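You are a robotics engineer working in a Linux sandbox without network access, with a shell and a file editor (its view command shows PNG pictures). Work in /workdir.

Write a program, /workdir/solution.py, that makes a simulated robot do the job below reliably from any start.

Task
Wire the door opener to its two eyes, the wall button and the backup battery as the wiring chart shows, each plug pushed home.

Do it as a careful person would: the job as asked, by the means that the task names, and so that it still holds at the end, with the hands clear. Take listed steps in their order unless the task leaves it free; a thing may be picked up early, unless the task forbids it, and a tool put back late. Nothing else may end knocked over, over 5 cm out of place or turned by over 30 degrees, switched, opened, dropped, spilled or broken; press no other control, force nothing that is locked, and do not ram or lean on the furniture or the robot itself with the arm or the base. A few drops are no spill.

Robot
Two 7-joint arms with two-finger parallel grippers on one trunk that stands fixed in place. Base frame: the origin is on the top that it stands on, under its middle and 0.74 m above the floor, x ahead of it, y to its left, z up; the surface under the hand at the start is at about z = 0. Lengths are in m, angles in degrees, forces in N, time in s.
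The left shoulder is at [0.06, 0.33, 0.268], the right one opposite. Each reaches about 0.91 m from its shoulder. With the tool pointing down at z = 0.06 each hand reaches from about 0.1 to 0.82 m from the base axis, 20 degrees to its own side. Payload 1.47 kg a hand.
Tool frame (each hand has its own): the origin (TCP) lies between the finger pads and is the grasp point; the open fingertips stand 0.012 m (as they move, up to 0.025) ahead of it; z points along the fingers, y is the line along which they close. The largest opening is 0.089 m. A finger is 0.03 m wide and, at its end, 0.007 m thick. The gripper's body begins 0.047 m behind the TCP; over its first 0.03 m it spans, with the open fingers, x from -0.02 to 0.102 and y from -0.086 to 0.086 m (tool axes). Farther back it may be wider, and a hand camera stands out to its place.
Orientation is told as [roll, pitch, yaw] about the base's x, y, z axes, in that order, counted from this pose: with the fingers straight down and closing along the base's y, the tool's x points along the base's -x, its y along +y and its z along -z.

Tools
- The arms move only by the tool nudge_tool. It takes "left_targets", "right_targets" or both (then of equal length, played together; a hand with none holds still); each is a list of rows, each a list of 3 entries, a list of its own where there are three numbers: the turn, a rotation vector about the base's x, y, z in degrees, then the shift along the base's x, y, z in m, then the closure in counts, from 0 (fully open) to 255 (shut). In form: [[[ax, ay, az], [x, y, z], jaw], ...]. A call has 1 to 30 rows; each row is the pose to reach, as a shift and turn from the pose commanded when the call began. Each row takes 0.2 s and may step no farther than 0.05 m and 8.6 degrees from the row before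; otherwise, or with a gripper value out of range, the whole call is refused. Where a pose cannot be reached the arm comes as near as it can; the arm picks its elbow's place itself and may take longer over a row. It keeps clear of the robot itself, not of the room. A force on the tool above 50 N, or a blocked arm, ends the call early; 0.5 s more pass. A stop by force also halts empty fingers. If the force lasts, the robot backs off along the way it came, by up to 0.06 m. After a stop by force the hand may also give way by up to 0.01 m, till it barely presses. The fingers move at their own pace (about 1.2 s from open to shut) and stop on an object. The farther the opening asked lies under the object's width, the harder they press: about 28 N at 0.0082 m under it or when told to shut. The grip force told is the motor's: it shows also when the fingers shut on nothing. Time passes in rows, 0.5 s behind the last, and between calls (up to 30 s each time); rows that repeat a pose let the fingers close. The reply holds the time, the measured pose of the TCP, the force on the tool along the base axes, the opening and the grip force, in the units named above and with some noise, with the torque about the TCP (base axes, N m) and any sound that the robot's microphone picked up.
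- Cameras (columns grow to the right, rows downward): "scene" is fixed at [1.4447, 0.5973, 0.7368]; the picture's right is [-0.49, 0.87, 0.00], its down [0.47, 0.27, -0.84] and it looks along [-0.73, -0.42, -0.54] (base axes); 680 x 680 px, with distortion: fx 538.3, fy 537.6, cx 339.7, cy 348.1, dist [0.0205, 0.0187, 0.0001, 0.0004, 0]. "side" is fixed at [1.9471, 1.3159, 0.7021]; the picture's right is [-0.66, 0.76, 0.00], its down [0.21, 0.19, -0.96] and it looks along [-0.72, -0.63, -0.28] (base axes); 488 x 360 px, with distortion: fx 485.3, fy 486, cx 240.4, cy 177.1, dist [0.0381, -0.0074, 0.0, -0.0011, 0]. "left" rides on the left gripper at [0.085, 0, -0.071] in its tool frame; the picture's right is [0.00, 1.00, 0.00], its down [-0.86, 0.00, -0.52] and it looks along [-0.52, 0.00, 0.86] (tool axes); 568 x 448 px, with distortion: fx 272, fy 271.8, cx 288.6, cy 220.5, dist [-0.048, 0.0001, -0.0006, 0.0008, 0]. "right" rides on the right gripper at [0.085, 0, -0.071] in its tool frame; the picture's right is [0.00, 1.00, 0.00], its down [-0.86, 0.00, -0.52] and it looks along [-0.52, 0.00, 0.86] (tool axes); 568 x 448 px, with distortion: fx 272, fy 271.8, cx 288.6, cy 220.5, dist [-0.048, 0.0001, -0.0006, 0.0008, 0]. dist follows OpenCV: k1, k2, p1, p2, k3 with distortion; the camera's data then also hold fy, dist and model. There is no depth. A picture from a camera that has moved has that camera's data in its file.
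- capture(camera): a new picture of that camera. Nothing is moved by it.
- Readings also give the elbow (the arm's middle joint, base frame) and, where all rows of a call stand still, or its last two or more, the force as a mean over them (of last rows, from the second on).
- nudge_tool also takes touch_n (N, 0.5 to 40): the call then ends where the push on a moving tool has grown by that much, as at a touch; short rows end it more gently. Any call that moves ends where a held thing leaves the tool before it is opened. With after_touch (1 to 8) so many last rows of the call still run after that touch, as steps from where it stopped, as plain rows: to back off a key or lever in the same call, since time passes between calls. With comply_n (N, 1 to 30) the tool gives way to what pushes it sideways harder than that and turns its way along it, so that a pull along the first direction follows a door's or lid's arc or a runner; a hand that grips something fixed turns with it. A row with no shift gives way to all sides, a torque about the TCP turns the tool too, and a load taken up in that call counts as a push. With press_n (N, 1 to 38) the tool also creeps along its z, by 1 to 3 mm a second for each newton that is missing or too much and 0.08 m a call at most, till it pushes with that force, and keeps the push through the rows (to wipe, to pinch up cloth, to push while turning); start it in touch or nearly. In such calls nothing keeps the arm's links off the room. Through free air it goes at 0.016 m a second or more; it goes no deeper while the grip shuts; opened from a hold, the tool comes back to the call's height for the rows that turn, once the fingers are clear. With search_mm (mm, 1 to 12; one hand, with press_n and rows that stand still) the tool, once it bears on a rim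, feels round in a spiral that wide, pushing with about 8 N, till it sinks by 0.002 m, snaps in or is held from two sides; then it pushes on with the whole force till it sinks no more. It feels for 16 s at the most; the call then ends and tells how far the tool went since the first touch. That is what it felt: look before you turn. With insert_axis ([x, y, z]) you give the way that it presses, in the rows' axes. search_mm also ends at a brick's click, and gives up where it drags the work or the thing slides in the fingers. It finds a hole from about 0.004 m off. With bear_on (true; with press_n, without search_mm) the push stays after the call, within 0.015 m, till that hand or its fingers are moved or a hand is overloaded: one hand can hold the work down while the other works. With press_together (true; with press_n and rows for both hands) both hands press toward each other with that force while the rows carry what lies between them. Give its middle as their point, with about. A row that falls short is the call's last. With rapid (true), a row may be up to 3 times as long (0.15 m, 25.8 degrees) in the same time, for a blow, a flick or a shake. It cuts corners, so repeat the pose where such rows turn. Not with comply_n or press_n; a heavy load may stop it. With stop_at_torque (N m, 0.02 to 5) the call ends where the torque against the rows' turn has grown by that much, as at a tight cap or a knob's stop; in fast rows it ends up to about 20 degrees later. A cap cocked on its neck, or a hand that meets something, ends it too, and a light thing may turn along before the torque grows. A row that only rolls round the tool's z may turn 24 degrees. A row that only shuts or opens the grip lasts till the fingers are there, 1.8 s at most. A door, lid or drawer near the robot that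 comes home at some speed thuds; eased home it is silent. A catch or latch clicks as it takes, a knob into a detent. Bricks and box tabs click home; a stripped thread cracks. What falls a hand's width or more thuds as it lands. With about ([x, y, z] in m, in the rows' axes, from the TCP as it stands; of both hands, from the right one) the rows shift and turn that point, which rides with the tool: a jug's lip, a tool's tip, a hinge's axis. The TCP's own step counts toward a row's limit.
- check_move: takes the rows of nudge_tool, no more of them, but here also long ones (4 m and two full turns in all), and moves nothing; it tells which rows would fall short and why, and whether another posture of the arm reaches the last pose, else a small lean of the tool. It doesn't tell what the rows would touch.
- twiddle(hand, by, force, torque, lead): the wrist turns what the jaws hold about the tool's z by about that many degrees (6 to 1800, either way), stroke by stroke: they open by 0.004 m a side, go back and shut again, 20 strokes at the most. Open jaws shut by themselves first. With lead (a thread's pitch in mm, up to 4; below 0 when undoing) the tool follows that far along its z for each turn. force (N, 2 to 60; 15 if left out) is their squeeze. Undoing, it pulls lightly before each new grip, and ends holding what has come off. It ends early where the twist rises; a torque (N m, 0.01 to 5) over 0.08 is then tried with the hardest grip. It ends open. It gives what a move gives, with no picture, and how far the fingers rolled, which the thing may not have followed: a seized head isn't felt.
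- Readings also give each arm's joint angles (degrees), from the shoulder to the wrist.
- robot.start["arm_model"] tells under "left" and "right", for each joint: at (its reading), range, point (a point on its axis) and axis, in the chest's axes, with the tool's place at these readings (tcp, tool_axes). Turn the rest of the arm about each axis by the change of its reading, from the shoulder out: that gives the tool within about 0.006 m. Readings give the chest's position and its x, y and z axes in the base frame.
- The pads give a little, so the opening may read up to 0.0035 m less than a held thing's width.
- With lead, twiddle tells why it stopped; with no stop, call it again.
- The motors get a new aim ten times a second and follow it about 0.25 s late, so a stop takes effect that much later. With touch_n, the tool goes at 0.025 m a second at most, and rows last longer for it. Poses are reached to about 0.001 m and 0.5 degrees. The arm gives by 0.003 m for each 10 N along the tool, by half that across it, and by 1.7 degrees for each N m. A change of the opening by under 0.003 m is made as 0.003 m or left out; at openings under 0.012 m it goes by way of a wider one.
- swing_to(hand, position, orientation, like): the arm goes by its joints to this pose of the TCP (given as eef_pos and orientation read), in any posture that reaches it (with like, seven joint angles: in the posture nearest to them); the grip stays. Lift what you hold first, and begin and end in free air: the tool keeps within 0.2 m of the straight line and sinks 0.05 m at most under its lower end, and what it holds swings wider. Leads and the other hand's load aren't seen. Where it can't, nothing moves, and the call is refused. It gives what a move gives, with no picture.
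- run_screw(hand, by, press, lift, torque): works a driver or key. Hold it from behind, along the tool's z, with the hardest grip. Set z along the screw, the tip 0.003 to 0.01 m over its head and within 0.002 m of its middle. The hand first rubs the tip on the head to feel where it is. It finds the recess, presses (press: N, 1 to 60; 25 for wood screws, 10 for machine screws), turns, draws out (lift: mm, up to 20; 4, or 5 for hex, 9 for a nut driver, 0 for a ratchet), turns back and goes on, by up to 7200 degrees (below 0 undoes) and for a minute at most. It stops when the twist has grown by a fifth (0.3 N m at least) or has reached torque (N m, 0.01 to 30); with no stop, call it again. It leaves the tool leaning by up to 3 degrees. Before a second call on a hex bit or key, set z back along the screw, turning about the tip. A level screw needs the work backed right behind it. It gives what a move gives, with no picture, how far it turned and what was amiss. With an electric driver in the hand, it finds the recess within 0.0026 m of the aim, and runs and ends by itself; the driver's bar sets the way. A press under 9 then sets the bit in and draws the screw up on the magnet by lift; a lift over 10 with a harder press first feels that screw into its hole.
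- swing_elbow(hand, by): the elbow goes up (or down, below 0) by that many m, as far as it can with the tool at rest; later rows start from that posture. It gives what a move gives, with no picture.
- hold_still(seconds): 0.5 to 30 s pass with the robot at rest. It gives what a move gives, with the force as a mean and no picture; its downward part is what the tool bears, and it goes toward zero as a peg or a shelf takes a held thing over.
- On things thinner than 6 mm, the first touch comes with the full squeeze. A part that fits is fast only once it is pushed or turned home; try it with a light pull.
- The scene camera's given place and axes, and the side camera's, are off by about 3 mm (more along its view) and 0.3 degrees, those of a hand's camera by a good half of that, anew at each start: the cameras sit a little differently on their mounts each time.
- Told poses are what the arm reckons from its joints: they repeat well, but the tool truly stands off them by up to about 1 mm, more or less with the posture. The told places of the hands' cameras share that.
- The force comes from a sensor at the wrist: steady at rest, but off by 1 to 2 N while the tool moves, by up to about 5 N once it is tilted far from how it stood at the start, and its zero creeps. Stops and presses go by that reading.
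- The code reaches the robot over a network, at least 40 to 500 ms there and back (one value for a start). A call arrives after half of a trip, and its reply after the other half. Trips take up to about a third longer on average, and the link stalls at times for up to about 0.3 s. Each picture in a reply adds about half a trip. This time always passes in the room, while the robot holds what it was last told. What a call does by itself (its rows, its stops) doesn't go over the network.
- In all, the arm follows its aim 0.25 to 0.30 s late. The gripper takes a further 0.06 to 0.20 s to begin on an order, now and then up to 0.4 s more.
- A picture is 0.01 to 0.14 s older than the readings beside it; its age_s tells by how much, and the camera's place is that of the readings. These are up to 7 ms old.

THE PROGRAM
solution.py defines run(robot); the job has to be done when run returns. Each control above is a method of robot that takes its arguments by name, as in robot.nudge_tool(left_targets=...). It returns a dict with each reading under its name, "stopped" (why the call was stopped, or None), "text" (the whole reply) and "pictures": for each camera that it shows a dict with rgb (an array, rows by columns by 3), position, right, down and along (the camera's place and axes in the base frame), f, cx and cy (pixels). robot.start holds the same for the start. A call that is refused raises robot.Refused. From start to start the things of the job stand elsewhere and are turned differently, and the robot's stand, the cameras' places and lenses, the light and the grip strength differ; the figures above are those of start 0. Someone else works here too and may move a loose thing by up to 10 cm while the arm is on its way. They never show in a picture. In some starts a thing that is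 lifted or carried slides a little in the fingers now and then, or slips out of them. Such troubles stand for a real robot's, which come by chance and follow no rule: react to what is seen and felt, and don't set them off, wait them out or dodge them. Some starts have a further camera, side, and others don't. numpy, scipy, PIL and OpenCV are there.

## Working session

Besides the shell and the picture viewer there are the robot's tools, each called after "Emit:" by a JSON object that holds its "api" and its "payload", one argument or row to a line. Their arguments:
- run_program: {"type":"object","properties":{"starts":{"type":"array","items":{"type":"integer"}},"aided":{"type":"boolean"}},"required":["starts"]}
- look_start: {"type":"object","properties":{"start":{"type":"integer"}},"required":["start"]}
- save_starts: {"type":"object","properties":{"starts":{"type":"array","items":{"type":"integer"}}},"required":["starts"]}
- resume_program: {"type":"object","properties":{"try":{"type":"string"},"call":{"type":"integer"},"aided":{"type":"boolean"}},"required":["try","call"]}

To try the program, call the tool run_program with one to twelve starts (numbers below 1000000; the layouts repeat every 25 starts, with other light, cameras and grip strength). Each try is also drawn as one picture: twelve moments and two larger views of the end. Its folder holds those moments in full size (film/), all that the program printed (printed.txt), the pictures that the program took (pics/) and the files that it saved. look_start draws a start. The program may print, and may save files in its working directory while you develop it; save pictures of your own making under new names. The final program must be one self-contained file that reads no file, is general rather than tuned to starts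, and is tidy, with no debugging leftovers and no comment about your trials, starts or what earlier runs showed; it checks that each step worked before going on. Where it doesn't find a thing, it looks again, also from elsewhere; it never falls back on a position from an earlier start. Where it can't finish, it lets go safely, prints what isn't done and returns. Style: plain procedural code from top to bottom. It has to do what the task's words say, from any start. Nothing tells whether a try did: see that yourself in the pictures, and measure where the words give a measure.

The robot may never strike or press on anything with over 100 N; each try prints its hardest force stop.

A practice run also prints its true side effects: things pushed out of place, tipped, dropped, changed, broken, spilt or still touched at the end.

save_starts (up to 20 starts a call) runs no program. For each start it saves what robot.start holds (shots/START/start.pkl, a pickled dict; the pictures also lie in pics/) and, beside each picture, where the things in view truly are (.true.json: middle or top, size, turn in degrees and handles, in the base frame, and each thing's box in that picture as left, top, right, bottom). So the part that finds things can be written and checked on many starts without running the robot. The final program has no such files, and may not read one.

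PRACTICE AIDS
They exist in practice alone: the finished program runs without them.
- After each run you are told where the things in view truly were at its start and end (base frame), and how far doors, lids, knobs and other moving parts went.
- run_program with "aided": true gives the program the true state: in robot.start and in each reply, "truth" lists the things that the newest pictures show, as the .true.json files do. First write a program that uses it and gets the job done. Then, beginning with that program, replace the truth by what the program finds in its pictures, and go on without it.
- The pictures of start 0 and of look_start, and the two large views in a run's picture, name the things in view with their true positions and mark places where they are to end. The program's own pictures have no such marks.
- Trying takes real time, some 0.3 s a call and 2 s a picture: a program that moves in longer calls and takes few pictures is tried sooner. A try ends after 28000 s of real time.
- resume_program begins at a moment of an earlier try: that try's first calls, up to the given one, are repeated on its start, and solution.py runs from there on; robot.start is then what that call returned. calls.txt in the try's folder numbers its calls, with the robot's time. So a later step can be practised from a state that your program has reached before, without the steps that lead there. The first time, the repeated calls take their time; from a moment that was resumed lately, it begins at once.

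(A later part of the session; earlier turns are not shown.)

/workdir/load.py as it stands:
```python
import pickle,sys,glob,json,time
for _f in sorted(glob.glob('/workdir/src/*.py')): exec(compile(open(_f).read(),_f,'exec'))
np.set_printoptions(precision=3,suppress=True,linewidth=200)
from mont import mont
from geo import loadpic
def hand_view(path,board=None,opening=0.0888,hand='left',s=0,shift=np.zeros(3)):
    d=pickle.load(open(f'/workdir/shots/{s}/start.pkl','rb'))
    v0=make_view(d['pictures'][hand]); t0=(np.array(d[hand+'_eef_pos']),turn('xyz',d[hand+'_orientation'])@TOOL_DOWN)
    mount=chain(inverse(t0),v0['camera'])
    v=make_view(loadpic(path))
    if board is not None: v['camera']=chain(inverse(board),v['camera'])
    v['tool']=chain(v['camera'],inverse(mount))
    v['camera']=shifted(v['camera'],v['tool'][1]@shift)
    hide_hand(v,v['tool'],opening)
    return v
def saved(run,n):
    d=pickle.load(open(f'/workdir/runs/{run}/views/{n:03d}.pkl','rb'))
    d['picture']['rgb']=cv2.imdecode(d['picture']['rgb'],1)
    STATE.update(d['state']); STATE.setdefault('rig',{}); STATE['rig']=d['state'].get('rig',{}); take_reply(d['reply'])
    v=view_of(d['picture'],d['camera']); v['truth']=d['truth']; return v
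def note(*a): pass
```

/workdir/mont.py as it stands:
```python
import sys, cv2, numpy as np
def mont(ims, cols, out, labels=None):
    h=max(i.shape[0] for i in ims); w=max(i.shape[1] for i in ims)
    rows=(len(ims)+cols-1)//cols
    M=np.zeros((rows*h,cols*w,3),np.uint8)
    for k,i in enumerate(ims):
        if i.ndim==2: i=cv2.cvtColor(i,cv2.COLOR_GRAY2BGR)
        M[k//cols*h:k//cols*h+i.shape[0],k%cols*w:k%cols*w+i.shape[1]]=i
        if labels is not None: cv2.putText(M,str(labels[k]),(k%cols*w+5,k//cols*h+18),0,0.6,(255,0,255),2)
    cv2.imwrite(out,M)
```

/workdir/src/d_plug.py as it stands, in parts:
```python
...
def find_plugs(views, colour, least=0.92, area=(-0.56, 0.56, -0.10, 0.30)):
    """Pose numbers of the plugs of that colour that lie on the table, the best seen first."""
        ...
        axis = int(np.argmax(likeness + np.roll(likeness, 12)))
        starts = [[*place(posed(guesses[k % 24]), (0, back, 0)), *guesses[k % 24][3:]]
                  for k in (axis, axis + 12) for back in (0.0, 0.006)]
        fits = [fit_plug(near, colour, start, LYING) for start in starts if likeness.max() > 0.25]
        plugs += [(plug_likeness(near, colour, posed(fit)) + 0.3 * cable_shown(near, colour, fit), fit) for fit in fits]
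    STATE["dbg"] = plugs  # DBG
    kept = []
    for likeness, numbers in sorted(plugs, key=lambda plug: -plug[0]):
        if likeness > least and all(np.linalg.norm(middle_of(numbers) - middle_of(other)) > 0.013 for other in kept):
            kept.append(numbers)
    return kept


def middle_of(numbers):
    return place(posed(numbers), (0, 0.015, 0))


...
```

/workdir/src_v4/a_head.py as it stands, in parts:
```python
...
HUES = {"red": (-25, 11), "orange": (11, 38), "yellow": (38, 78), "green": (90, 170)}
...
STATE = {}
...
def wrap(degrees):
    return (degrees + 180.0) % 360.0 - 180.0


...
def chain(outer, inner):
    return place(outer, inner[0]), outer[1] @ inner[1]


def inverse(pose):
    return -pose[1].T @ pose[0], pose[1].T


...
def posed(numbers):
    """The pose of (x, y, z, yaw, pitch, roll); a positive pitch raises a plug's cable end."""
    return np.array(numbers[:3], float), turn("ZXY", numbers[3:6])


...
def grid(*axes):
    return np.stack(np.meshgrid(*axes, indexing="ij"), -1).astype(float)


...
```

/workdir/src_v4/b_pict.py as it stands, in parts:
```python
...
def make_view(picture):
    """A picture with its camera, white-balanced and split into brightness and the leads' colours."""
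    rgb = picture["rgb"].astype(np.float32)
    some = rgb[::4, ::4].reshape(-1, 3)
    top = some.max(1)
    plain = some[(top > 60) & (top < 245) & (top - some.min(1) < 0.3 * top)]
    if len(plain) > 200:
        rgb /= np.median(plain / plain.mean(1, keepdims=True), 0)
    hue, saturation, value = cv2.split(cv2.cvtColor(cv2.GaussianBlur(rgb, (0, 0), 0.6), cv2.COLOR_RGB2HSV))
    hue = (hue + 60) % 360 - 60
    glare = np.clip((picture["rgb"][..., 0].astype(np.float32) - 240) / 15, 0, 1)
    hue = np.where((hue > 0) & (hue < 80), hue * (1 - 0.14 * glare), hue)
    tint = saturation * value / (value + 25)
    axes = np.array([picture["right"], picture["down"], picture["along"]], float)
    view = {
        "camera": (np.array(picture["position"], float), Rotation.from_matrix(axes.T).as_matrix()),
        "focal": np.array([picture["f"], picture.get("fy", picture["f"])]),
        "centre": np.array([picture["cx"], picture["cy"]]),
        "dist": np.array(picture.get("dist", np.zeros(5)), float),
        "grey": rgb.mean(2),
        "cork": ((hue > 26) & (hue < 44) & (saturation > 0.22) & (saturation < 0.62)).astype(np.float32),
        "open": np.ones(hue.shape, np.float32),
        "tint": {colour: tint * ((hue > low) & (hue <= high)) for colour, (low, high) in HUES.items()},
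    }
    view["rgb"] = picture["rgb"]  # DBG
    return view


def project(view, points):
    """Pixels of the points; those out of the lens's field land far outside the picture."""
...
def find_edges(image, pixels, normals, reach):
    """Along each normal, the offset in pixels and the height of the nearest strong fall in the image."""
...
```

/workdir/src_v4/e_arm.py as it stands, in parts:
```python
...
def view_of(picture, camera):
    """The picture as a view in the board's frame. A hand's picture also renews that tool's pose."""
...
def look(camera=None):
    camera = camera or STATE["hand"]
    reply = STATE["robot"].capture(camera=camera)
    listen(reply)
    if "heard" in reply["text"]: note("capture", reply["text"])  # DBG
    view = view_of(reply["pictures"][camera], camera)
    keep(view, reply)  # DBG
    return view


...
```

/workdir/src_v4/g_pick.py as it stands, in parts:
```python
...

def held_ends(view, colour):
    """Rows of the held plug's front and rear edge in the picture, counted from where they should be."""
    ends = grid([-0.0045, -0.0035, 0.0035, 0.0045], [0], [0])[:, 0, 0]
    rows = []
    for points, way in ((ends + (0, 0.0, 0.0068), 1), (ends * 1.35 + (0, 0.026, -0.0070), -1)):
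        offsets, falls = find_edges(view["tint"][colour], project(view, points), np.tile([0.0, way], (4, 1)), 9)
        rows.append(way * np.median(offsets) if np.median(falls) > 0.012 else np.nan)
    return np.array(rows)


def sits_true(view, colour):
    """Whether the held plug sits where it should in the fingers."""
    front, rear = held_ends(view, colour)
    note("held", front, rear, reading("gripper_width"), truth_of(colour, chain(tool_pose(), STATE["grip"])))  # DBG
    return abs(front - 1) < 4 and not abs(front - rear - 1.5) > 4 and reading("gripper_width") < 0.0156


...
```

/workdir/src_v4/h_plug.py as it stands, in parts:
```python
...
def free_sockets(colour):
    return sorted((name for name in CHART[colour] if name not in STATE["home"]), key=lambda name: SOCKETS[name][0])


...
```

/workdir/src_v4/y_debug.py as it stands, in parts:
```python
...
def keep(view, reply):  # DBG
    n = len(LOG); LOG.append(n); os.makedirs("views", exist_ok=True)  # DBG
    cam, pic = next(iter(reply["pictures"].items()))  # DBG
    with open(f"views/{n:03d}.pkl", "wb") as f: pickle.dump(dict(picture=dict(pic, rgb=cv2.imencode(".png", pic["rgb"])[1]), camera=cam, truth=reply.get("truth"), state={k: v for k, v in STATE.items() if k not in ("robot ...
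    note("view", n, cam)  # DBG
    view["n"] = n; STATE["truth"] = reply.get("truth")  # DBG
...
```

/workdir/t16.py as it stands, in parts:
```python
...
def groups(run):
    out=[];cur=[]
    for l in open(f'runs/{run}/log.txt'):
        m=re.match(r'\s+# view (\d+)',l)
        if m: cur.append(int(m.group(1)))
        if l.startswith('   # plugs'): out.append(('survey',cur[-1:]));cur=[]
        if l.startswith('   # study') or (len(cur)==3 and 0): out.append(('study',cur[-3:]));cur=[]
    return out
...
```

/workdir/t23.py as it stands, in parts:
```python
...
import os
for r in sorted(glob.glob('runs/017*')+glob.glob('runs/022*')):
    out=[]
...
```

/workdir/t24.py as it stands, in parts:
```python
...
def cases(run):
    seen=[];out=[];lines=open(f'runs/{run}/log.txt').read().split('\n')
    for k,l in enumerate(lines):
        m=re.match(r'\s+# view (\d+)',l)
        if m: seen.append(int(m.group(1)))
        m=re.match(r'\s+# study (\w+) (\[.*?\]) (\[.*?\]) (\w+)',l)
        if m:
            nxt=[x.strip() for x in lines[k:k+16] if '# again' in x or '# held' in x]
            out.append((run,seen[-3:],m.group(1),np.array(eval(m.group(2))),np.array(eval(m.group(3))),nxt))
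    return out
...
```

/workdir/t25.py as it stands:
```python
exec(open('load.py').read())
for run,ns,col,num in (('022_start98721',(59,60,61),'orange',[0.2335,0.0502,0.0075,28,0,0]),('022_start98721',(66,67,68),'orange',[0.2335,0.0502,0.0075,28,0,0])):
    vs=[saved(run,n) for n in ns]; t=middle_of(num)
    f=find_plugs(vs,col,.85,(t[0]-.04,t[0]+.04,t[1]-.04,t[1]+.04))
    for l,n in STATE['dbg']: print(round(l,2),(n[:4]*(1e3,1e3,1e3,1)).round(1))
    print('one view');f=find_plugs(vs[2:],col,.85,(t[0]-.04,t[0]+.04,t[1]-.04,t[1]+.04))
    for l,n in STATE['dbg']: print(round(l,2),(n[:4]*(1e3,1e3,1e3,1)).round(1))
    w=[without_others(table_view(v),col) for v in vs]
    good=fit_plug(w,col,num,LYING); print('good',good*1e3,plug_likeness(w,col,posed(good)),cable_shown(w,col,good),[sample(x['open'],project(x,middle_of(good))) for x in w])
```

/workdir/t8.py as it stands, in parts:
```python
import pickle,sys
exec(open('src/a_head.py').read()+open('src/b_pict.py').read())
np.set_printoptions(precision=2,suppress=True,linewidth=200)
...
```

```bash
cd /workdir && python - <<'E'
p='src/d_plug.py'; s=open(p).read()
old='''        if likeness > least and all(np.linalg.norm(middle_of(numbers) - middle_of(other)) > 0.013 for other in kept):
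            kept.append(numbers)
'''
new='''        apart = [np.abs((middle_of(numbers) - middle_of(other)) @ posed(other)[1]) for other in kept]
        if likeness > least and all(x > 0.0125 or y > 0.020 for x, y, _ in apart):
            kept.append(numbers)
'''
assert old in s; open(p,'w').write(s.replace(old,new))

p='src/g_pick.py'; s=open(p).read()
old='''    """Rows of the held plug's front and rear edge in the picture, counted from where they should be."""
    ends = grid([-0.0045, -0.0035, 0.0035, 0.0045], [0], [0])[:, 0, 0]
    rows = []
    for points, way in ((ends + (0, 0.0, 0.0068), 1), (ends * 1.35 + (0, 0.026, -0.0070), -1)):
        offsets, falls = find_edges(view["tint"][colour], project(view, points), np.tile([0.0, way], (4, 1)), 9)
'''
new='''    """Rows of the held plug's front and rear edge in the picture, counted from where they should be.

    The rear edge may stand against the brownish board, so weak tints don't count there.
    """
    ends = grid([-0.0045, -0.0035, 0.0035, 0.0045], [0], [0])[:, 0, 0]
    rows = []
    for points, way, weak in ((ends + (0, 0.0, 0.0068), 1, 0.0), (ends * 1.35 + (0, 0.026, -0.0070), -1, 0.35)):
        tint = np.maximum(view["tint"][colour], weak)
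        offsets, falls = find_edges(tint, project(view, points), np.tile([0.0, way], (4, 1)), 9)
'''
assert old in s; open(p,'w').write(s.replace(old,new))
E
cat > t26.py <<'E'
# replay the saved held-plug checks with the old and the new rear edge
exec(open('load.py').read())
import re
def old_ends(view, colour):
    ends = grid([-0.0045, -0.0035, 0.0035, 0.0045], [0], [0])[:, 0, 0]
    rows = []
    for points, way in ((ends + (0, 0.0, 0.0068), 1), (ends * 1.35 + (0, 0.026, -0.0070), -1)):
        offsets, falls = find_edges(view["tint"][colour], project(view, points), np.tile([0.0, way], (4, 1)), 9)
        rows.append(way * np.median(offsets) if np.median(falls) > 0.012 else np.nan)
    return np.array(rows)
R=[]
for r in sorted(glob.glob('runs/022*')+glob.glob('runs/017*')+glob.glob('runs/019*')):
    run=r[5:]
    for l in open(r+'/log.txt'):
        m=re.match(r'\s+# view (\d+)',l)
        if m: n=int(m.group(1))
        m=re.match(r'\s+# study (\w+)',l)
        if m: colour=m.group(1)
        m=re.match(r'\s+# held (\S+) (\S+) (\S+)',l)
        if m:
            v=saved(run,n); grip=STATE['grip']
            w=dict(v,camera=chain(inverse(chain(v['tool'],grip)),v['camera']))
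            o,nw=old_ends(w,colour),held_ends(w,colour)
            R.append((*o,*nw,list(HUES).index(colour)))
            if not abs(o[0]-o[1]-1.5)<2.5 or not abs(nw[0]-nw[1]-1.5)<2.5: print(run,n,colour,m.groups(),o,nw)
R=np.array(R)
for k,c in enumerate(HUES):
    a=R[R[:,4]==k]; print(c,len(a),'old',np.nanpercentile(a[:,0]-a[:,1],[0,5,50,95,100]),'new',np.nanpercentile(a[:,2]-a[:,3],[0,5,50,95,100]),np.isnan(a[:,3]).sum())
E
python t26.py; OMP_NUM_THREADS=1 python t24.py 022 017 019
```

```text
017_start100 9 red ('2.1673', '-0.1434', '0.0151') [ 2.167 -0.143] [2.167 5.666]
017_start100 47 green ('1.4695', '0.4162', '0.0148') [1.469 0.416] [1.469   nan]
017_start100 55 green ('1.9485', '0.2985', '0.0151') [1.948 0.299] [1.948   nan]
017_start100 71 orange ('2.3536', '-4.8041', '0.0151') [ 2.354 -4.804] [ 2.354 -0.5  ]
017_start100 78 orange ('1.1818', '-2.0897', '0.0151') [ 1.182 -2.09 ] [1.182 2.899]
017_start101 53 green ('0.6589', '-0.8663', '0.015') [ 0.659 -0.866] [0.659   nan]
017_start101 61 green ('1.32', '0.1867', '0.0153') [1.32  0.187] [1.32  nan]
017_start102 31 yellow ('2.0281', '1.3469', '0.0151') [2.028 1.347] [2.028 3.058]
017_start102 47 green ('2.4877', '1.815', '0.0147') [2.488 1.815] [2.488   nan]
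017_start102 55 green ('3.0051', '2.1081', '0.0151') [3.005 2.108] [3.005   nan]
017_start102 71 orange ('2.7368', '-1.3554', '0.0151') [ 2.737 -1.355] [2.737 2.234]
017_start103 23 red ('1.9457', '0.8551', '0.0152') [1.946 0.855] [1.946 3.229]
017_start103 53 green ('2.5678', '1.6079', '0.0147') [2.568 1.608] [2.568   nan]
017_start103 61 green ('2.8559', '0.8207', '0.0147') [2.856 0.821] [2.856   nan]
017_start104 53 green ('1.6404', '-1.389', '0.0149') [ 1.64  -1.389] [1.64  nan]
017_start104 61 green ('1.2816', '-0.1219', '0.0152') [ 1.282 -0.122] [1.282   nan]
017_start105 75 yellow ('-2.3975', '-1.5853', '0.0152') [-2.398 -1.585] [-2.398 -0.41 ]
017_start105 76 yellow ('-1.686', '-2.402', '0.0152') [-1.686 -2.402] [-1.686 -0.198]
017_start105 83 yellow ('1.8485', '2.1991', '0.0152') [1.849 2.199] [1.849 3.421]
017_start105 91 green ('1.6635', '0.5096', '0.0152') [1.663 0.51 ] [1.663   nan]
017_start105 99 green ('1.499', '-0.1464', '0.0152') [ 1.499 -0.146] [1.499   nan]
017_start106 47 green ('1.6755', '0.3488', '0.0149') [1.675 0.349] [1.675   nan]
017_start106 55 green ('2.6534', '2.0772', '0.0152') [2.653 2.077] [2.653   nan]
017_start106 71 orange ('1.6726', '1.6881', '0.0158') [1.673 1.688] [1.673 2.953]
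017_start106 78 orange ('1.462', '1.8801', '0.0152') [1.462 1.88 ] [1.462 4.505]
017_start106 79 orange ('2.4477', '2.802', '0.0152') [2.448 2.802] [2.448 4.774]
017_start106 80 orange ('2.4207', '3.4958', '0.0149') [2.421 3.496] [2.421 4.743]
017_start107 15 red ('1.8668', '-0.0184', '0.0149') [ 1.867 -0.018] [1.867 2.928]
017_start107 47 green ('1.9285', '1.0023', '0.0151') [1.929 1.002] [1.929   nan]
017_start107 55 green ('1.6641', '0.6593', '0.0151') [1.664 0.659] [1.664   nan]
017_start108 15 red ('2.381', '0.5064', '0.0149') [2.381 0.506] [2.381 3.676]
017_start108 48 green ('2.8141', '1.3258', '0.0156') [2.814 1.326] [2.814   nan]
017_start108 55 green ('1.9069', '0.754', '0.0151') [1.907 0.754] [1.907   nan]
017_start108 63 green ('2.378', '0.2793', '0.0151') [2.378 0.279] [2.378   nan]
017_start109 23 red ('2.4714', '1.2039', '0.0152') [2.471 1.204] [2.471 3.513]
017_start109 53 green ('1.6878', '0.5818', '0.0152') [1.688 0.582] [1.688   nan]
017_start109 61 green ('1.8851', '0.6718', '0.0152') [1.885 0.672] [1.885   nan]
017_start110 53 green ('2.23', '1.8376', '0.0152') [2.23  1.838] [2.23  nan]
017_start110 61 green ('2.1376', '0.3271', '0.0152') [2.138 0.327] [2.138   nan]
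017_start110 77 orange ('2.4779', '-2.5756', '0.0147') [ 2.478 -2.576] [2.478 0.507]
017_start111 15 red ('1.6511', '0.4064', '0.0147') [1.651 0.406] [1.651 2.697]
017_start111 31 yellow ('0.938', '0.6403', '0.0147') [0.938 0.64 ] [0.938 2.373]
017_start111 47 green ('2.6314', '0.5443', '0.0147') [2.631 0.544] [2.631   nan]
017_start111 55 green ('1.6116', '0.0914', '0.0147') [1.612 0.091] [1.612   nan]
017_start111 77 orange ('3.2598', '1.7132', '0.0147') [3.26  1.713] [3.26  4.436]
019_start11 87 green ('1.3212', '-0.5674', '0.0148') [ 1.321 -0.567] [1.321   nan]
019_start11 103 green ('3.0519', '1.4991', '0.0152') [3.052 1.499] [3.052   nan]
019_start13 93 green ('2.0048', '0.4697', '0.0148') [2.005 0.47 ] [2.005   nan]
019_start13 109 green ('1.9825', '0.3772', '0.0156') [1.982 0.377] [1.982   nan]
019_start13 116 green ('2.2089', '0.309', '0.0152') [2.209 0.309] [2.209   nan]
019_start13 169 orange ('-2.7948', 'nan', '0.0164') [-2.795    nan] [-2.795    nan]
019_start18 39 red ('1.9276', '-0.1264', '0.0149') [ 1.928 -0.126] [1.928 3.552]
019_start18 93 green ('1.3322', '-0.2219', '0.0152') [ 1.332 -0.222] [1.332   nan]
019_start18 109 green ('2.0052', '0.8229', '0.0149') [2.005 0.823] [2.005   nan]
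019_start5 130 green ('1.2983', '0.0757', '0.0149') [1.298 0.076] [1.298   nan]
019_start5 146 green ('1.8421', '-0.2219', '0.0151') [ 1.842 -0.222] [1.842   nan]
019_start6 87 green ('1.4369', '0.844', '0.0147') [1.437 0.844] [1.437   nan]
019_start6 103 green ('1.4094', '-0.4108', '0.0147') [ 1.409 -0.411] [1.409   nan]
019_start7 93 green ('0.9773', '0.2223', '0.0152') [0.977 0.222] [0.977   nan]
019_start7 109 green ('2.0104', '0.7456', '0.0152') [2.01  0.746] [2.01  nan]
019_start7 133 orange ('4.0508', '-0.4037', '0.0152') [ 4.051 -0.404] [4.051 2.164]
022_start123418 53 green ('0.3907', '-0.9914', '0.0149') [ 0.391 -0.991] [0.391   nan]
022_start123418 61 green ('1.0894', '-0.9133', '0.0151') [ 1.089 -0.913] [1.089   nan]
022_start200222 15 red ('1.9681', '0.5543', '0.015') [1.968 0.554] [1.968 3.285]
022_start200222 31 yellow ('0.9489', '1.6066', '0.015') [0.949 1.607] [0.949 2.805]
022_start200222 47 green ('3.4346', '2.0259', '0.015') [3.435 2.026] [3.435   nan]
022_start200222 61 green ('2.1511', '1.4987', '0.0147') [2.151 1.499] [2.151   nan]
022_start200222 77 orange ('1.8414', '-2.6329', '0.015') [ 1.841 -2.633] [1.841 1.021]
022_start31412 9 red ('2.0396', '0.4315', '0.0148') [2.04  0.432] [2.04  3.355]
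022_start31412 17 red ('1.5295', '0.4351', '0.0151') [1.53  0.435] [1.53  3.078]
022_start31412 41 green ('1.5324', '0.5263', '0.0148') [1.532 0.526] [1.532   nan]
022_start31412 49 green ('1.602', '-0.1867', '0.0151') [ 1.602 -0.187] [1.602   nan]
022_start4020 53 green ('1.7623', '-0.2768', '0.0152') [ 1.762 -0.277] [1.762   nan]
022_start4020 61 green ('2.4159', '0.4274', '0.0152') [2.416 0.427] [2.416   nan]
022_start52713 53 green ('1.3069', '-0.1752', '0.0153') [ 1.307 -0.175] [1.307   nan]
022_start52713 61 green ('1.8656', '0.1111', '0.0153') [1.866 0.111] [1.866   nan]
022_start555519 65 green ('0.6787', '-0.9376', '0.0148') [ 0.679 -0.938] [0.679   nan]
022_start555519 73 green ('1.2027', '-1.2135', '0.0152') [ 1.203 -1.214] [1.203   nan]
022_start555519 89 orange ('1.656', '-2.9324', '0.0148') [ 1.656 -2.932] [1.656 0.966]
022_start640116 41 green ('1.3833', '-0.0917', '0.0148') [ 1.383 -0.092] [1.383   nan]
022_start640116 49 green ('1.6611', '0.1602', '0.0151') [1.661 0.16 ] [1.661   nan]
022_start640116 57 orange ('1.3959', '-8.2813', '0.0151') [ 1.396 -8.281] [ 1.396 -0.772]
022_start640116 72 orange ('1.0146', '-4.8201', '0.0151') [ 1.015 -4.82 ] [ 1.015 -0.845]
022_start640116 79 orange ('0.7074', '-1.3492', '0.0151') [ 0.707 -1.349] [0.707 2.329]
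022_start710023 47 green ('1.7791', '1.0413', '0.0148') [1.779 1.041] [1.779   nan]
022_start710023 55 green ('2.3834', '1.0529', '0.0148') [2.383 1.053] [2.383   nan]
022_start710023 71 orange ('3.5468', '-2.5686', '0.0148') [ 3.547 -2.569] [3.547 1.61 ]
022_start77717 53 green ('1.7039', '-0.0071', '0.0147') [ 1.704 -0.007] [1.704   nan]
022_start77717 61 green ('1.9928', '0.269', '0.0154') [1.993 0.269] [1.993   nan]
022_start77717 77 orange ('3.3319', '-1.2038', '0.0154') [ 3.332 -1.204] [3.332 0.886]
022_start80314 47 green ('1.7672', '0.321', '0.0149') [1.767 0.321] [1.767   nan]
022_start80314 55 green ('1.8807', '0.0366', '0.0149') [1.881 0.037] [1.881   nan]
022_start98721 47 green ('1.957', '0.1327', '0.0147') [1.957 0.133] [1.957   nan]
022_start98721 55 green ('2.6078', '0.8401', '0.0147') [2.608 0.84 ] [2.608   nan]
022_start98721 70 orange ('-9.3747', 'nan', '0.0152') [-9.375    nan] [-9.375    nan]
022_start98721 77 orange ('3.0937', '-2.4091', '0.0152') [ 3.094 -2.409] [3.094 1.894]
022_start98721 102 orange ('-5.5739', 'nan', '0.0152') [-5.574    nan] [-5.574    nan]
022_start9915 9 red ('-0.2607', '-1.5876', '0.0147') [-0.261 -1.588] [-0.261  1.541]
022_start9915 41 green ('1.1228', '-1.7339', '0.0147') [ 1.123 -1.734] [1.123   nan]
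022_start9915 49 green ('1.3012', '-0.6459', '0.0152') [ 1.301 -0.646] [1.301   nan]
red 60 old [1.091 1.244 1.901 2.796 3.521] new [-3.499 -1.553 -0.572  0.924  1.778] 0
orange 79 old [-1.075  0.508  2.344  5.586  9.677] new [-3.043 -1.645  0.473  2.257  2.854] 3
yellow 63 old [-0.812  0.326  1.375  2.41   3.992] new [-1.988 -1.483 -0.23   0.856  2.605] 0
green 62 old [0.392 0.653 1.511 2.098 3.029] new [nan nan nan nan nan] 62
('022_start98721', [5, 6, 7], 'orange') 0.9 0.8 like 0.95 0.96 [219.2  44.6   7.5  15.9] ['# again [-0.396, 0.2655] -1.0883 0.94400805']
('022_start98721', [59, 60, 61], 'orange') 10.9 9.1 like 0.56 0.82 [231.4  50.5   7.5  22.3] ['# again [-4.7744, 7.8917] -6.6954 0.8542191']
('022_start98721', [66, 67, 68], 'orange') 13.7 12.5 like 0.59 0.84 [232.1  50.7   7.5  22.7] ['# again [-1.4535, -3.1144] -7.6337 0.48370522', '# held -9.3747 nan 0.0152 None']
('022_start98721', [98, 99, 100], 'orange') 9.1 9.7 like 0.66 0.76 [268.7  64.2   7.5  40.1] ['# again [-1.0865, -0.8367] -2.8547 0.5354756', '# held -5.5739 nan 0.0152 None']
('017_start105', [51, 52, 53], 'red') 1.2 0.3 like 0.7 0.7 [48.9 49.9  7.5  2.4] ['# again [-0.1559, 1.8086] -0.751 0.8']
('019_start5', [184, 185, 186], 'orange') 1.6 0.8 like 0.9 0.89 [ 58.7  50.3   7.5 -23.3] ['# again [-0.1168, -0.1266] -1.0629 0.8666667', "# held 2.6325 0.2637 0.0151 ('true-told', [0.3, -1.0, 0.5], 180.0, 90)"]
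371 [[0.043 0.001]
 [0.064 0.086]
 [1.344 1.168]]
numpy/lib/_nanfunctions_impl.py:1406: RuntimeWarning: All-NaN slice encountered
  return _nanquantile_unchecked(
```

```bash
cd /workdir && python - <<'E'
p='src/g_pick.py'; s=open(p).read()
old=s[s.index('def held_ends'):s.index('def sits_true')]
new='''def held_ends(view, colour):
    """Rows of the held plug's front and rear edge in the picture, counted from where they should be.

    The rear edge may stand against the board, whose brown reads as a weak orange.
    """
    ends = grid([-0.0045, -0.0035, 0.0035, 0.0045], [0], [0])[:, 0, 0]
    rows = []
    for points, way in ((ends + (0, 0.0, 0.0068), 1), (ends * 1.35 + (0, 0.026, -0.0070), -1)):
        tint = np.maximum(view["tint"][colour], 0.25 if colour == "orange" and way < 0 else 0.0)
        offsets, falls = find_edges(tint, project(view, points), np.tile([0.0, way], (4, 1)), 9)
        rows.append(way * np.median(offsets) if np.median(falls) > 0.012 else np.nan)
    return np.array(rows)


'''
open(p,'w').write(s.replace(old,new))
E
for w in 0.2 0.25 0.3; do sed -i -E "s/colour\], 0\.[0-9]+ if colour/colour], $w if colour/" src/g_pick.py; echo $w; python t26.py | cut -c1-150; done
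```

```text
0.2
017_start100 71 orange ('2.3536', '-4.8041', '0.0151') [ 2.354 -4.804] [ 2.354 -0.728]
017_start100 78 orange ('1.1818', '-2.0897', '0.0151') [ 1.182 -2.09 ] [1.182 2.283]
017_start102 71 orange ('2.7368', '-1.3554', '0.0151') [ 2.737 -1.355] [ 2.737 -0.417]
017_start106 78 orange ('1.462', '1.8801', '0.0152') [1.462 1.88 ] [1.462 4.127]
017_start106 79 orange ('2.4477', '2.802', '0.0152') [2.448 2.802] [2.448 4.054]
017_start106 80 orange ('2.4207', '3.4958', '0.0149') [2.421 3.496] [2.421 3.695]
017_start110 77 orange ('2.4779', '-2.5756', '0.0147') [ 2.478 -2.576] [ 2.478 -0.436]
019_start13 169 orange ('-2.7948', 'nan', '0.0164') [-2.795    nan] [-2.795    nan]
019_start7 133 orange ('4.0508', '-0.4037', '0.0152') [ 4.051 -0.404] [4.051 1.46 ]
022_start200222 77 orange ('1.8414', '-2.6329', '0.015') [ 1.841 -2.633] [1.841 0.575]
022_start555519 89 orange ('1.656', '-2.9324', '0.0148') [ 1.656 -2.932] [ 1.656 -0.121]
022_start640116 57 orange ('1.3959', '-8.2813', '0.0151') [ 1.396 -8.281] [ 1.396 -0.827]
022_start640116 72 orange ('1.0146', '-4.8201', '0.0151') [ 1.015 -4.82 ] [ 1.015 -1.174]
022_start640116 79 orange ('0.7074', '-1.3492', '0.0151') [ 0.707 -1.349] [0.707 1.935]
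022_start710023 71 orange ('3.5468', '-2.5686', '0.0148') [ 3.547 -2.569] [3.547 1.236]
022_start77717 77 orange ('3.3319', '-1.2038', '0.0154') [ 3.332 -1.204] [ 3.332 -1.204]
022_start98721 70 orange ('-9.3747', 'nan', '0.0152') [-9.375    nan] [-9.375    nan]
022_start98721 77 orange ('3.0937', '-2.4091', '0.0152') [ 3.094 -2.409] [3.094 1.272]
022_start98721 102 orange ('-5.5739', 'nan', '0.0152') [-5.574    nan] [-5.574    nan]
red 60 old [1.091 1.244 1.901 2.796 3.521] new [1.091 1.244 1.901 2.796 3.521] 0
orange 79 old [-1.075  0.508  2.344  5.586  9.677] new [-2.665 -1.133  1.422  3.1    4.536] 3
yellow 63 old [-0.812  0.326  1.375  2.41   3.992] new [-0.812  0.326  1.375  2.41   3.992] 0
green 62 old [0.392 0.653 1.511 2.098 3.029] new [0.392 0.653 1.511 2.098 3.029] 0
0.25
017_start100 71 orange ('2.3536', '-4.8041', '0.0151') [ 2.354 -4.804] [ 2.354 -0.728]
017_start100 78 orange ('1.1818', '-2.0897', '0.0151') [ 1.182 -2.09 ] [1.182 2.438]
017_start102 71 orange ('2.7368', '-1.3554', '0.0151') [ 2.737 -1.355] [2.737 1.93 ]
017_start106 78 orange ('1.462', '1.8801', '0.0152') [1.462 1.88 ] [1.462 4.131]
017_start106 79 orange ('2.4477', '2.802', '0.0152') [2.448 2.802] [2.448 4.395]
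017_start106 80 orange ('2.4207', '3.4958', '0.0149') [2.421 3.496] [2.421 3.886]
017_start110 77 orange ('2.4779', '-2.5756', '0.0147') [ 2.478 -2.576] [ 2.478 -0.407]
019_start13 169 orange ('-2.7948', 'nan', '0.0164') [-2.795    nan] [-2.795    nan]
019_start7 133 orange ('4.0508', '-0.4037', '0.0152') [ 4.051 -0.404] [4.051 1.593]
022_start200222 77 orange ('1.8414', '-2.6329', '0.015') [ 1.841 -2.633] [1.841 0.672]
022_start555519 89 orange ('1.656', '-2.9324', '0.0148') [ 1.656 -2.932] [1.656 0.088]
022_start640116 57 orange ('1.3959', '-8.2813', '0.0151') [ 1.396 -8.281] [ 1.396 -0.827]
022_start640116 72 orange ('1.0146', '-4.8201', '0.0151') [ 1.015 -4.82 ] [ 1.015 -1.174]
022_start640116 79 orange ('0.7074', '-1.3492', '0.0151') [ 0.707 -1.349] [0.707 2.024]
022_start710023 71 orange ('3.5468', '-2.5686', '0.0148') [ 3.547 -2.569] [3.547 1.236]
022_start77717 77 orange ('3.3319', '-1.2038', '0.0154') [ 3.332 -1.204] [ 3.332 -1.195]
022_start98721 70 orange ('-9.3747', 'nan', '0.0152') [-9.375    nan] [-9.375    nan]
022_start98721 77 orange ('3.0937', '-2.4091', '0.0152') [ 3.094 -2.409] [3.094 1.272]
022_start98721 102 orange ('-5.5739', 'nan', '0.0152') [-5.574    nan] [-5.574    nan]
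red 60 old [1.091 1.244 1.901 2.796 3.521] new [1.091 1.244 1.901 2.796 3.521] 0
orange 79 old [-1.075  0.508  2.344  5.586  9.677] new [-2.67  -1.271  1.14   2.862  4.527] 3
yellow 63 old [-0.812  0.326  1.375  2.41   3.992] new [-0.812  0.326  1.375  2.41   3.992] 0
green 62 old [0.392 0.653 1.511 2.098 3.029] new [0.392 0.653 1.511 2.098 3.029] 0
0.3
017_start100 71 orange ('2.3536', '-4.8041', '0.0151') [ 2.354 -4.804] [ 2.354 -0.728]
017_start100 78 orange ('1.1818', '-2.0897', '0.0151') [ 1.182 -2.09 ] [1.182 2.569]
017_start102 71 orange ('2.7368', '-1.3554', '0.0151') [ 2.737 -1.355] [2.737 2.062]
017_start106 71 orange ('1.6726', '1.6881', '0.0158') [1.673 1.688] [1.673 2.948]
017_start106 78 orange ('1.462', '1.8801', '0.0152') [1.462 1.88 ] [1.462 4.201]
017_start106 79 orange ('2.4477', '2.802', '0.0152') [2.448 2.802] [2.448 4.534]
017_start106 80 orange ('2.4207', '3.4958', '0.0149') [2.421 3.496] [2.421 4.391]
017_start110 77 orange ('2.4779', '-2.5756', '0.0147') [ 2.478 -2.576] [ 2.478 -0.071]
019_start13 169 orange ('-2.7948', 'nan', '0.0164') [-2.795    nan] [-2.795    nan]
019_start7 133 orange ('4.0508', '-0.4037', '0.0152') [ 4.051 -0.404] [4.051 1.813]
022_start200222 77 orange ('1.8414', '-2.6329', '0.015') [ 1.841 -2.633] [1.841 0.813]
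022_start555519 89 orange ('1.656', '-2.9324', '0.0148') [ 1.656 -2.932] [1.656 0.381]
022_start640116 57 orange ('1.3959', '-8.2813', '0.0151') [ 1.396 -8.281] [ 1.396 -0.827]
022_start640116 72 orange ('1.0146', '-4.8201', '0.0151') [ 1.015 -4.82 ] [ 1.015 -1.168]
022_start640116 79 orange ('0.7074', '-1.3492', '0.0151') [ 0.707 -1.349] [0.707 2.112]
022_start710023 71 orange ('3.5468', '-2.5686', '0.0148') [ 3.547 -2.569] [3.547 1.236]
022_start77717 77 orange ('3.3319', '-1.2038', '0.0154') [ 3.332 -1.204] [ 3.332 -1.025]
022_start98721 70 orange ('-9.3747', 'nan', '0.0152') [-9.375    nan] [-9.375    nan]
022_start98721 77 orange ('3.0937', '-2.4091', '0.0152') [ 3.094 -2.409] [3.094 1.319]
022_start98721 102 orange ('-5.5739', 'nan', '0.0152') [-5.574    nan] [-5.574    nan]
red 60 old [1.091 1.244 1.901 2.796 3.521] new [1.091 1.244 1.901 2.796 3.521] 0
orange 79 old [-1.075  0.508  2.344  5.586  9.677] new [-2.739 -1.392  0.839  2.627  4.357] 3
yellow 63 old [-0.812  0.326  1.375  2.41   3.992] new [-0.812  0.326  1.375  2.41   3.992] 0
green 62 old [0.392 0.653 1.511 2.098 3.029] new [0.392 0.653 1.511 2.098 3.029] 0
```

```bash
cd /workdir && sed -i -E "s/colour\], 0\.[0-9]+ if colour/colour], 0.2 if colour/" src/g_pick.py && grep -n '\["n"\]' src/*.py | cut -c1-140; python - <<'E'
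p='src/b_pict.py'; s=open(p).read()
s=s.replace('''    view = {
        "camera": (np.array(picture["position"]''','''    return {
        "rgb": picture["rgb"],  # DBG
        "camera": (np.array(picture["position"]''')
s=s.replace('''    }
    view["rgb"] = picture["rgb"]  # DBG
    return view
''','''    }
''')
open(p,'w').write(s)
p='src/e_arm.py'; s=open(p).read()
old='''    view = view_of(reply["pictures"][camera], camera)
    keep(view, reply)  # DBG
    return view
'''
new='''    view = view_of(reply["pictures"][camera], camera); keep(view, reply); return view  # DBG
    return view_of(reply["pictures"][camera], camera)
'''
assert old in s; open(p,'w').write(s.replace(old,new))
E
./build.sh && python t25.py | head -5 && ./build.sh final && python lint.py; grep -n "DBG\|note(\|truth\|open(" solution.py; grep -n "def find_plugs" -A32 solution.py; grep -n "^def look(" -A7 solution.py
```

```text
src/y_debug.py:19:    view["n"] = n; STATE["truth"] = reply.get("truth")  # DBG
1271 solution.py
0.46 [ 221.8   76.     7.5 -160.1]
0.48 [ 226.2   64.     7.5 -158.3]
0.86 [237.9  41.9   7.5  31.5]
1.05 [231.2  50.6   7.5  21.5]
0.8 [ 211.8   86.9    7.5 -142.7]
1223 solution.py
['board', 'by_cable', 'cleared', 'firm', 'hand', 'home', 'jaw', 'missed', 'model', 'mount', 'reply', 'rig', 'robot', 'snapped', 'tools']
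[] []
475:def find_plugs(views, colour, least=0.92, area=(-0.56, 0.56, -0.10, 0.30)):
476-    """Pose numbers of the plugs of that colour that lie on the table, the best seen first."""
477-    whole = [table_view(view) for view in views]
478-    views = [without_others(view, colour) for view in whole]
479-    xs, ys = np.arange(area[0], area[1], 0.0015), np.arange(area[2], area[3], 0.0015)
480-    total, seen = 0.0, 0.0
481-    for view in views:
482-        pixels = project(view, grid(xs, ys, [PLUG_HALF])[:, :, 0])
483-        weight = sample(view["open"], pixels)
484-        total, seen = total + weight * coloured(view, colour, pixels), seen + weight
485-    solid = sum(part * ndimage.gaussian_filter(total, width) / np.maximum(ndimage.gaussian_filter(seen, width), 0.5)
486-                for part, width in ((1.0, 3.3), (-0.5, 12)))
487-    peaks = np.argwhere((solid == ndimage.maximum_filter(solid, 9)) & (solid > 0.36))
488-    plugs = []
489-    for i, j in peaks[np.argsort(-solid[tuple(peaks.T)])][:8]:
490-        middle = np.array([xs[i], ys[j], PLUG_HALF])
491-        near = [view for view, full in zip(views, whole) if sample(full["open"], project(view, middle)) > 0.5]
492-        guesses = [[*(middle - turn("z", yaw) @ (0, 0.015, 0)), yaw, 0, 0] for yaw in range(-180, 180, 15)]
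493-        likeness = np.array([plug_likeness(near, colour, posed(guess)) for guess in guesses])
494-        axis = int(np.argmax(likeness + np.roll(likeness, 12)))
495-        starts = [[*place(posed(guesses[k % 24]), (0, back, 0)), *guesses[k % 24][3:]]
496-                  for k in (axis, axis + 12) for back in (0.0, 0.006)]
497-        fits = [fit_plug(near, colour, start, LYING) for start in starts if likeness.max() > 0.25]
498-        plugs += [(plug_likeness(near, colour, posed(fit)) + 0.3 * cable_shown(near, colour, fit), fit) for fit in fits]
499-    kept = []
500-    for likeness, numbers in sorted(plugs, key=lambda plug: -plug[0]):
501-        apart = [np.abs((middle_of(numbers) - middle_of(other)) @ posed(other)[1]) for other in kept]
502-        if likeness > least and all(x > 0.0125 or y > 0.020 for x, y, _ in apart):
503-            kept.append(numbers)
504-    return kept
505-
506-
507-def middle_of(numbers):
710:def look(camera=None):
711-    camera = camera or STATE["hand"]
712-    reply = STATE["robot"].capture(camera=camera)
713-    listen(reply)
714-    return view_of(reply["pictures"][camera], camera)
715-
716-
717-def viewpoint(target, yaw, tilt, distance, drop=0.0):
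```

```bash
cd /workdir && cat > t27.py <<'E'
# replay the saved surveys; list those whose plugs differ from the log
exec(open('load.py').read())
import re
from multiprocessing import Pool
def cases(run):
    out=[];seen=[];prev=''
    for l in open(f'runs/{run}/log.txt'):
        m=re.match(r'\s+# view (\d+)',l)
        if m: seen.append(int(m.group(1)))
        elif l.startswith('   # plugs'):
            colour=l.split()[2]; P=[np.array(eval(x)) for x in re.findall(r'\[.*?\]',l)]
            out.append((run,seen[-3:],colour,P)); seen=[]
        elif l.startswith('   # '): seen=[]
    return out
def one(c):
    run,ns,colour,P=c
    views=[saved(run,n) for n in ns]; views=[v for v in views if v['tool'][0][2]>0.2]
    free=free_sockets(colour)
    plugs=find_plugs(views[:2],colour)
    if len(plugs)<len(free): plugs=find_plugs(views,colour)
    for v in views: plugs=plugs or find_plugs([v],colour,0.72)
    return c,sorted(plugs[:len(free)],key=lambda n:middle_of(n)[0]),len(plugs)-len(free)
if __name__=='__main__':
    C=[c for pre in sys.argv[1:] for r in sorted(glob.glob(f'runs/{pre}*')) for c in cases(r[5:])]
    extra=0
    for c,N,e in Pool(2).imap(one,C):
        extra+=e>0
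        P=c[3]
        if len(P)!=len(N) or any(np.linalg.norm(middle_of(a)-middle_of(b))>0.003 or abs(wrap(a[3]-b[3]))>10 for a,b in zip(P,N)):
            print(c[:3],[(p[[0,1,3]]*(1e3,1e3,1)).round().tolist() for p in P],'->',[(p[[0,1,3]]*(1e3,1e3,1)).round().tolist() for p in N])
    print(len(C),'with extra finds',extra)
E
time OMP_NUM_THREADS=1 python t27.py 022 019
```

```text
('022_start123418', [3, 4], 'red') [[168.0, 44.0, -7.0], [38.0, 61.0, -8.0]] -> [[38.0, 61.0, -8.0], [168.0, 44.0, -7.0]]
('022_start123418', [9, 10], 'red') [[168.0, 44.0, -7.0], [38.0, 61.0, -8.0]] -> [[38.0, 61.0, -8.0], [168.0, 44.0, -7.0]]
('022_start123418', [63, 64], 'orange') [[346.0, 119.0, 5.0], [230.0, 122.0, 16.0]] -> [[230.0, 122.0, 16.0], [346.0, 119.0, 5.0]]
('022_start200222', [25, 26], 'yellow') [[-30.0, 118.0, 25.0], [-152.0, 79.0, 27.0]] -> [[-152.0, 79.0, 27.0], [-30.0, 118.0, 24.0]]
('022_start31412', [51, 52], 'orange') [[350.0, 74.0, -4.0], [221.0, 85.0, -4.0]] -> [[221.0, 85.0, -4.0], [350.0, 74.0, -4.0]]
('022_start4020', [25, 26], 'yellow') [[-25.0, 49.0, -1.0], [-156.0, 49.0, -0.0]] -> [[-156.0, 49.0, -0.0], [-25.0, 49.0, -1.0]]
('022_start52713', [3, 4], 'red') [[156.0, 49.0, 1.0], [25.0, 49.0, 0.0]] -> [[25.0, 49.0, 0.0], [156.0, 49.0, 1.0]]
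('022_start52713', [9, 10], 'red') [[157.0, 52.0, 3.0], [25.0, 49.0, 0.0]] -> [[25.0, 49.0, 0.0], [157.0, 52.0, 3.0]]
('022_start640116', [19, 20], 'yellow') [[-24.0, 50.0, 1.0], [-155.0, 49.0, 1.0]] -> [[-155.0, 49.0, 1.0], [-24.0, 50.0, 1.0]]
('022_start710023', [25, 26], 'yellow') [[-16.0, 65.0, 0.0], [-147.0, 64.0, 0.0]] -> [[-147.0, 64.0, 0.0], [-16.0, 65.0, 1.0]]
('022_start710023', [57, 58], 'orange') [[338.0, 105.0, 24.0], [233.0, 51.0, 23.0]] -> [[233.0, 51.0, 24.0], [338.0, 105.0, 24.0]]
('022_start77717', [9, 10], 'red') [[156.0, 71.0, -11.0], [27.0, 97.0, -12.0]] -> [[27.0, 97.0, -12.0], [156.0, 71.0, -11.0]]
('022_start77717', [63, 64], 'orange') [[347.0, 62.0, 3.0], [233.0, 57.0, 18.0]] -> [[233.0, 57.0, 19.0], [347.0, 62.0, 3.0]]
('022_start80314', [3, 4], 'red') [[148.0, 123.0, 17.0], [23.0, 86.0, 17.0]] -> [[23.0, 86.0, 17.0], [148.0, 123.0, 17.0]]
('022_start80314', [19, 20], 'yellow') [[-24.0, 49.0, -0.0], [-155.0, 49.0, 1.0]] -> [[-155.0, 49.0, 1.0], [-24.0, 49.0, -0.0]]
('022_start80314', [57, 58], 'orange') [[353.0, 76.0, 5.0], [223.0, 67.0, 4.0]] -> [[223.0, 67.0, 4.0], [353.0, 76.0, 5.0]]
('022_start98721', [25, 26], 'yellow') [[-32.0, 56.0, -12.0], [-160.0, 82.0, -10.0]] -> [[-160.0, 82.0, -10.0], [-32.0, 57.0, -12.0]]
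('022_start98721', [90, 91, 92], 'orange') [[116.0, 169.0, 84.0]] -> [[108.0, 170.0, 89.0]]
('022_start9915', [19, 20], 'yellow') [[-26.0, 49.0, -0.0], [-156.0, 49.0, 0.0]] -> [[-156.0, 49.0, 0.0], [-26.0, 49.0, -0.0]]
('022_start9915', [51, 52], 'orange') [[358.0, 119.0, 16.0], [233.0, 85.0, 16.0]] -> [[233.0, 85.0, 16.0], [358.0, 119.0, 16.0]]
('019_start11', [9, 10], 'red') [[168.0, 54.0, -3.0], [38.0, 63.0, -4.0]] -> [[38.0, 63.0, -4.0], [168.0, 54.0, -3.0]]
('019_start11', [105, 106], 'orange') [[218.0, 124.0, 5.0], [121.0, 103.0, 15.0]] -> [[121.0, 103.0, 15.0], [218.0, 124.0, 5.0]]
('019_start11', [121, 122], 'orange') [[274.0, 58.0, 29.0], [30.0, 33.0, -17.0]] -> [[30.0, 33.0, -17.0], [273.0, 58.0, 29.0]]
('019_start13', [15, 16], 'red') [[155.0, 50.0, 1.0], [24.0, 49.0, 0.0]] -> [[24.0, 49.0, 0.0], [155.0, 50.0, 1.0]]
('019_start13', [23, 24], 'red') [[185.0, 22.0, 3.0], [23.0, 49.0, -8.0]] -> [[23.0, 49.0, -8.0], [185.0, 22.0, 3.0]]
('019_start13', [79, 80], 'green') [[-268.0, 66.0, 32.0], [-379.0, -4.0, 31.0]] -> [[-379.0, -4.0, 31.0], [-269.0, 66.0, 32.0]]
('019_start13', [87, 88], 'green') [[-266.0, 60.0, 31.0], [-379.0, -4.0, 31.0]] -> [[-379.0, -4.0, 31.0], [-266.0, 60.0, 31.0]]
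('019_start13', [118, 119], 'orange') [[264.0, 51.0, 0.0], [116.0, 89.0, -8.0]] -> [[116.0, 89.0, -8.0], [264.0, 51.0, 0.0]]
('019_start13', [126, 127], 'orange') [[265.0, 50.0, 25.0], [56.0, 24.0, -5.0]] -> [[56.0, 25.0, -5.0], [265.0, 50.0, 25.0]]
('019_start13', [132, 133], 'orange') [[265.0, 50.0, 25.0], [50.0, 14.0, -15.0]] -> [[50.0, 14.0, -15.0], [265.0, 50.0, 25.0]]
('019_start13', [143, 144], 'orange') [[286.0, 32.0, 22.0], [52.0, 17.0, -18.0]] -> [[52.0, 17.0, -18.0], [286.0, 32.0, 22.0]]
('019_start13', [149, 150], 'orange') [[287.0, 32.0, 27.0], [76.0, 18.0, 10.0]] -> [[76.0, 18.0, 10.0], [287.0, 32.0, 27.0]]
('019_start13', [155, 156], 'orange') [[286.0, 32.0, 30.0], [70.0, 24.0, 10.0]] -> [[70.0, 24.0, 10.0], [286.0, 32.0, 30.0]]
('019_start18', [3, 4], 'red') [[167.0, 44.0, -7.0], [38.0, 62.0, -8.0]] -> [[38.0, 62.0, -8.0], [167.0, 45.0, -7.0]]
('019_start18', [9, 10], 'red') [[168.0, 44.0, -7.0], [38.0, 62.0, -8.0]] -> [[38.0, 62.0, -8.0], [167.0, 44.0, -7.0]]
('019_start18', [17, 18], 'red') [[186.0, 35.0, -4.0], [38.0, 62.0, -8.0]] -> [[38.0, 62.0, -8.0], [185.0, 35.0, -4.0]]
('019_start18', [41, 42], 'yellow') [[-39.0, 44.0, -10.0], [-167.0, 68.0, -9.0]] -> [[-167.0, 67.0, -9.0], [-39.0, 44.0, -10.0]]
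('019_start18', [55, 56], 'yellow') [[-39.0, 44.0, -7.0], [-185.0, 41.0, -11.0]] -> [[-185.0, 41.0, -11.0], [-39.0, 44.0, -7.0]]
('019_start18', [87, 88], 'green') [[-21.0, 33.0, 21.0], [-324.0, 92.0, -60.0]] -> [[-324.0, 92.0, -60.0], [-21.0, 33.0, 21.0]]
('019_start18', [111, 112], 'orange') [[345.0, 120.0, 4.0], [231.0, 91.0, 17.0]] -> [[231.0, 91.0, 17.0], [345.0, 120.0, 4.0]]
('019_start18', [137, 138], 'orange') [[302.0, 53.0, 34.0], [-7.0, 76.0, -43.0]] -> [[-7.0, 76.0, -43.0], [302.0, 53.0, 34.0]]
('019_start5', [3, 4], 'red') [[148.0, 98.0, -3.0], [18.0, 102.0, -2.0]] -> [[18.0, 102.0, -2.0], [148.0, 98.0, -3.0]]
('019_start5', [9, 10], 'red') [[149.0, 98.0, -2.0], [19.0, 104.0, -1.0]] -> [[19.0, 104.0, -1.0], [149.0, 98.0, -2.0]]
('019_start5', [15, 16, 17], 'red') [[149.0, 98.0, -3.0], [19.0, 103.0, -3.0]] -> [[19.0, 103.0, -3.0], [149.0, 98.0, -3.0]]
('019_start5', [24, 25], 'red') [[152.0, 91.0, 0.0], [18.0, 103.0, -6.0]] -> [[18.0, 103.0, -6.0], [152.0, 91.0, 0.0]]
('019_start5', [156, 157], 'orange') [[231.0, 88.0, 17.0], [50.0, 47.0, -0.0]] -> [[50.0, 47.0, -0.0], [231.0, 88.0, 17.0]]
('019_start5', [164, 165], 'orange') [[269.0, 54.0, 19.0], [50.0, 48.0, -13.0]] -> [[50.0, 48.0, -13.0], [269.0, 54.0, 19.0]]
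('019_start6', [105, 106], 'orange') [[361.0, 126.0, 27.0], [244.0, 69.0, 27.0]] -> [[244.0, 69.0, 27.0], [361.0, 126.0, 27.0]]
('019_start7', [47, 48], 'yellow') [[-26.0, 49.0, -0.0], [-156.0, 49.0, 0.0]] -> [[-156.0, 49.0, 0.0], [-26.0, 49.0, -0.0]]
('019_start7', [55, 56], 'yellow') [[-24.0, 49.0, 11.0], [-192.0, 27.0, -4.0]] -> [[-192.0, 27.0, -4.0], [-24.0, 49.0, 11.0]]
('019_start7', [119, 120], 'orange') [[227.0, 51.0, 8.0], [45.0, 31.0, -11.0]] -> [[45.0, 31.0, -11.0], [227.0, 51.0, 8.0]]
('019_start7', [127, 128], 'orange') [[252.0, 21.0, 12.0], [46.0, 33.0, -13.0]] -> [[46.0, 33.0, -13.0], [252.0, 21.0, 12.0]]
246 with extra finds 22
real	0m49.223s
user	1m33.998s
sys	0m3.113s
```

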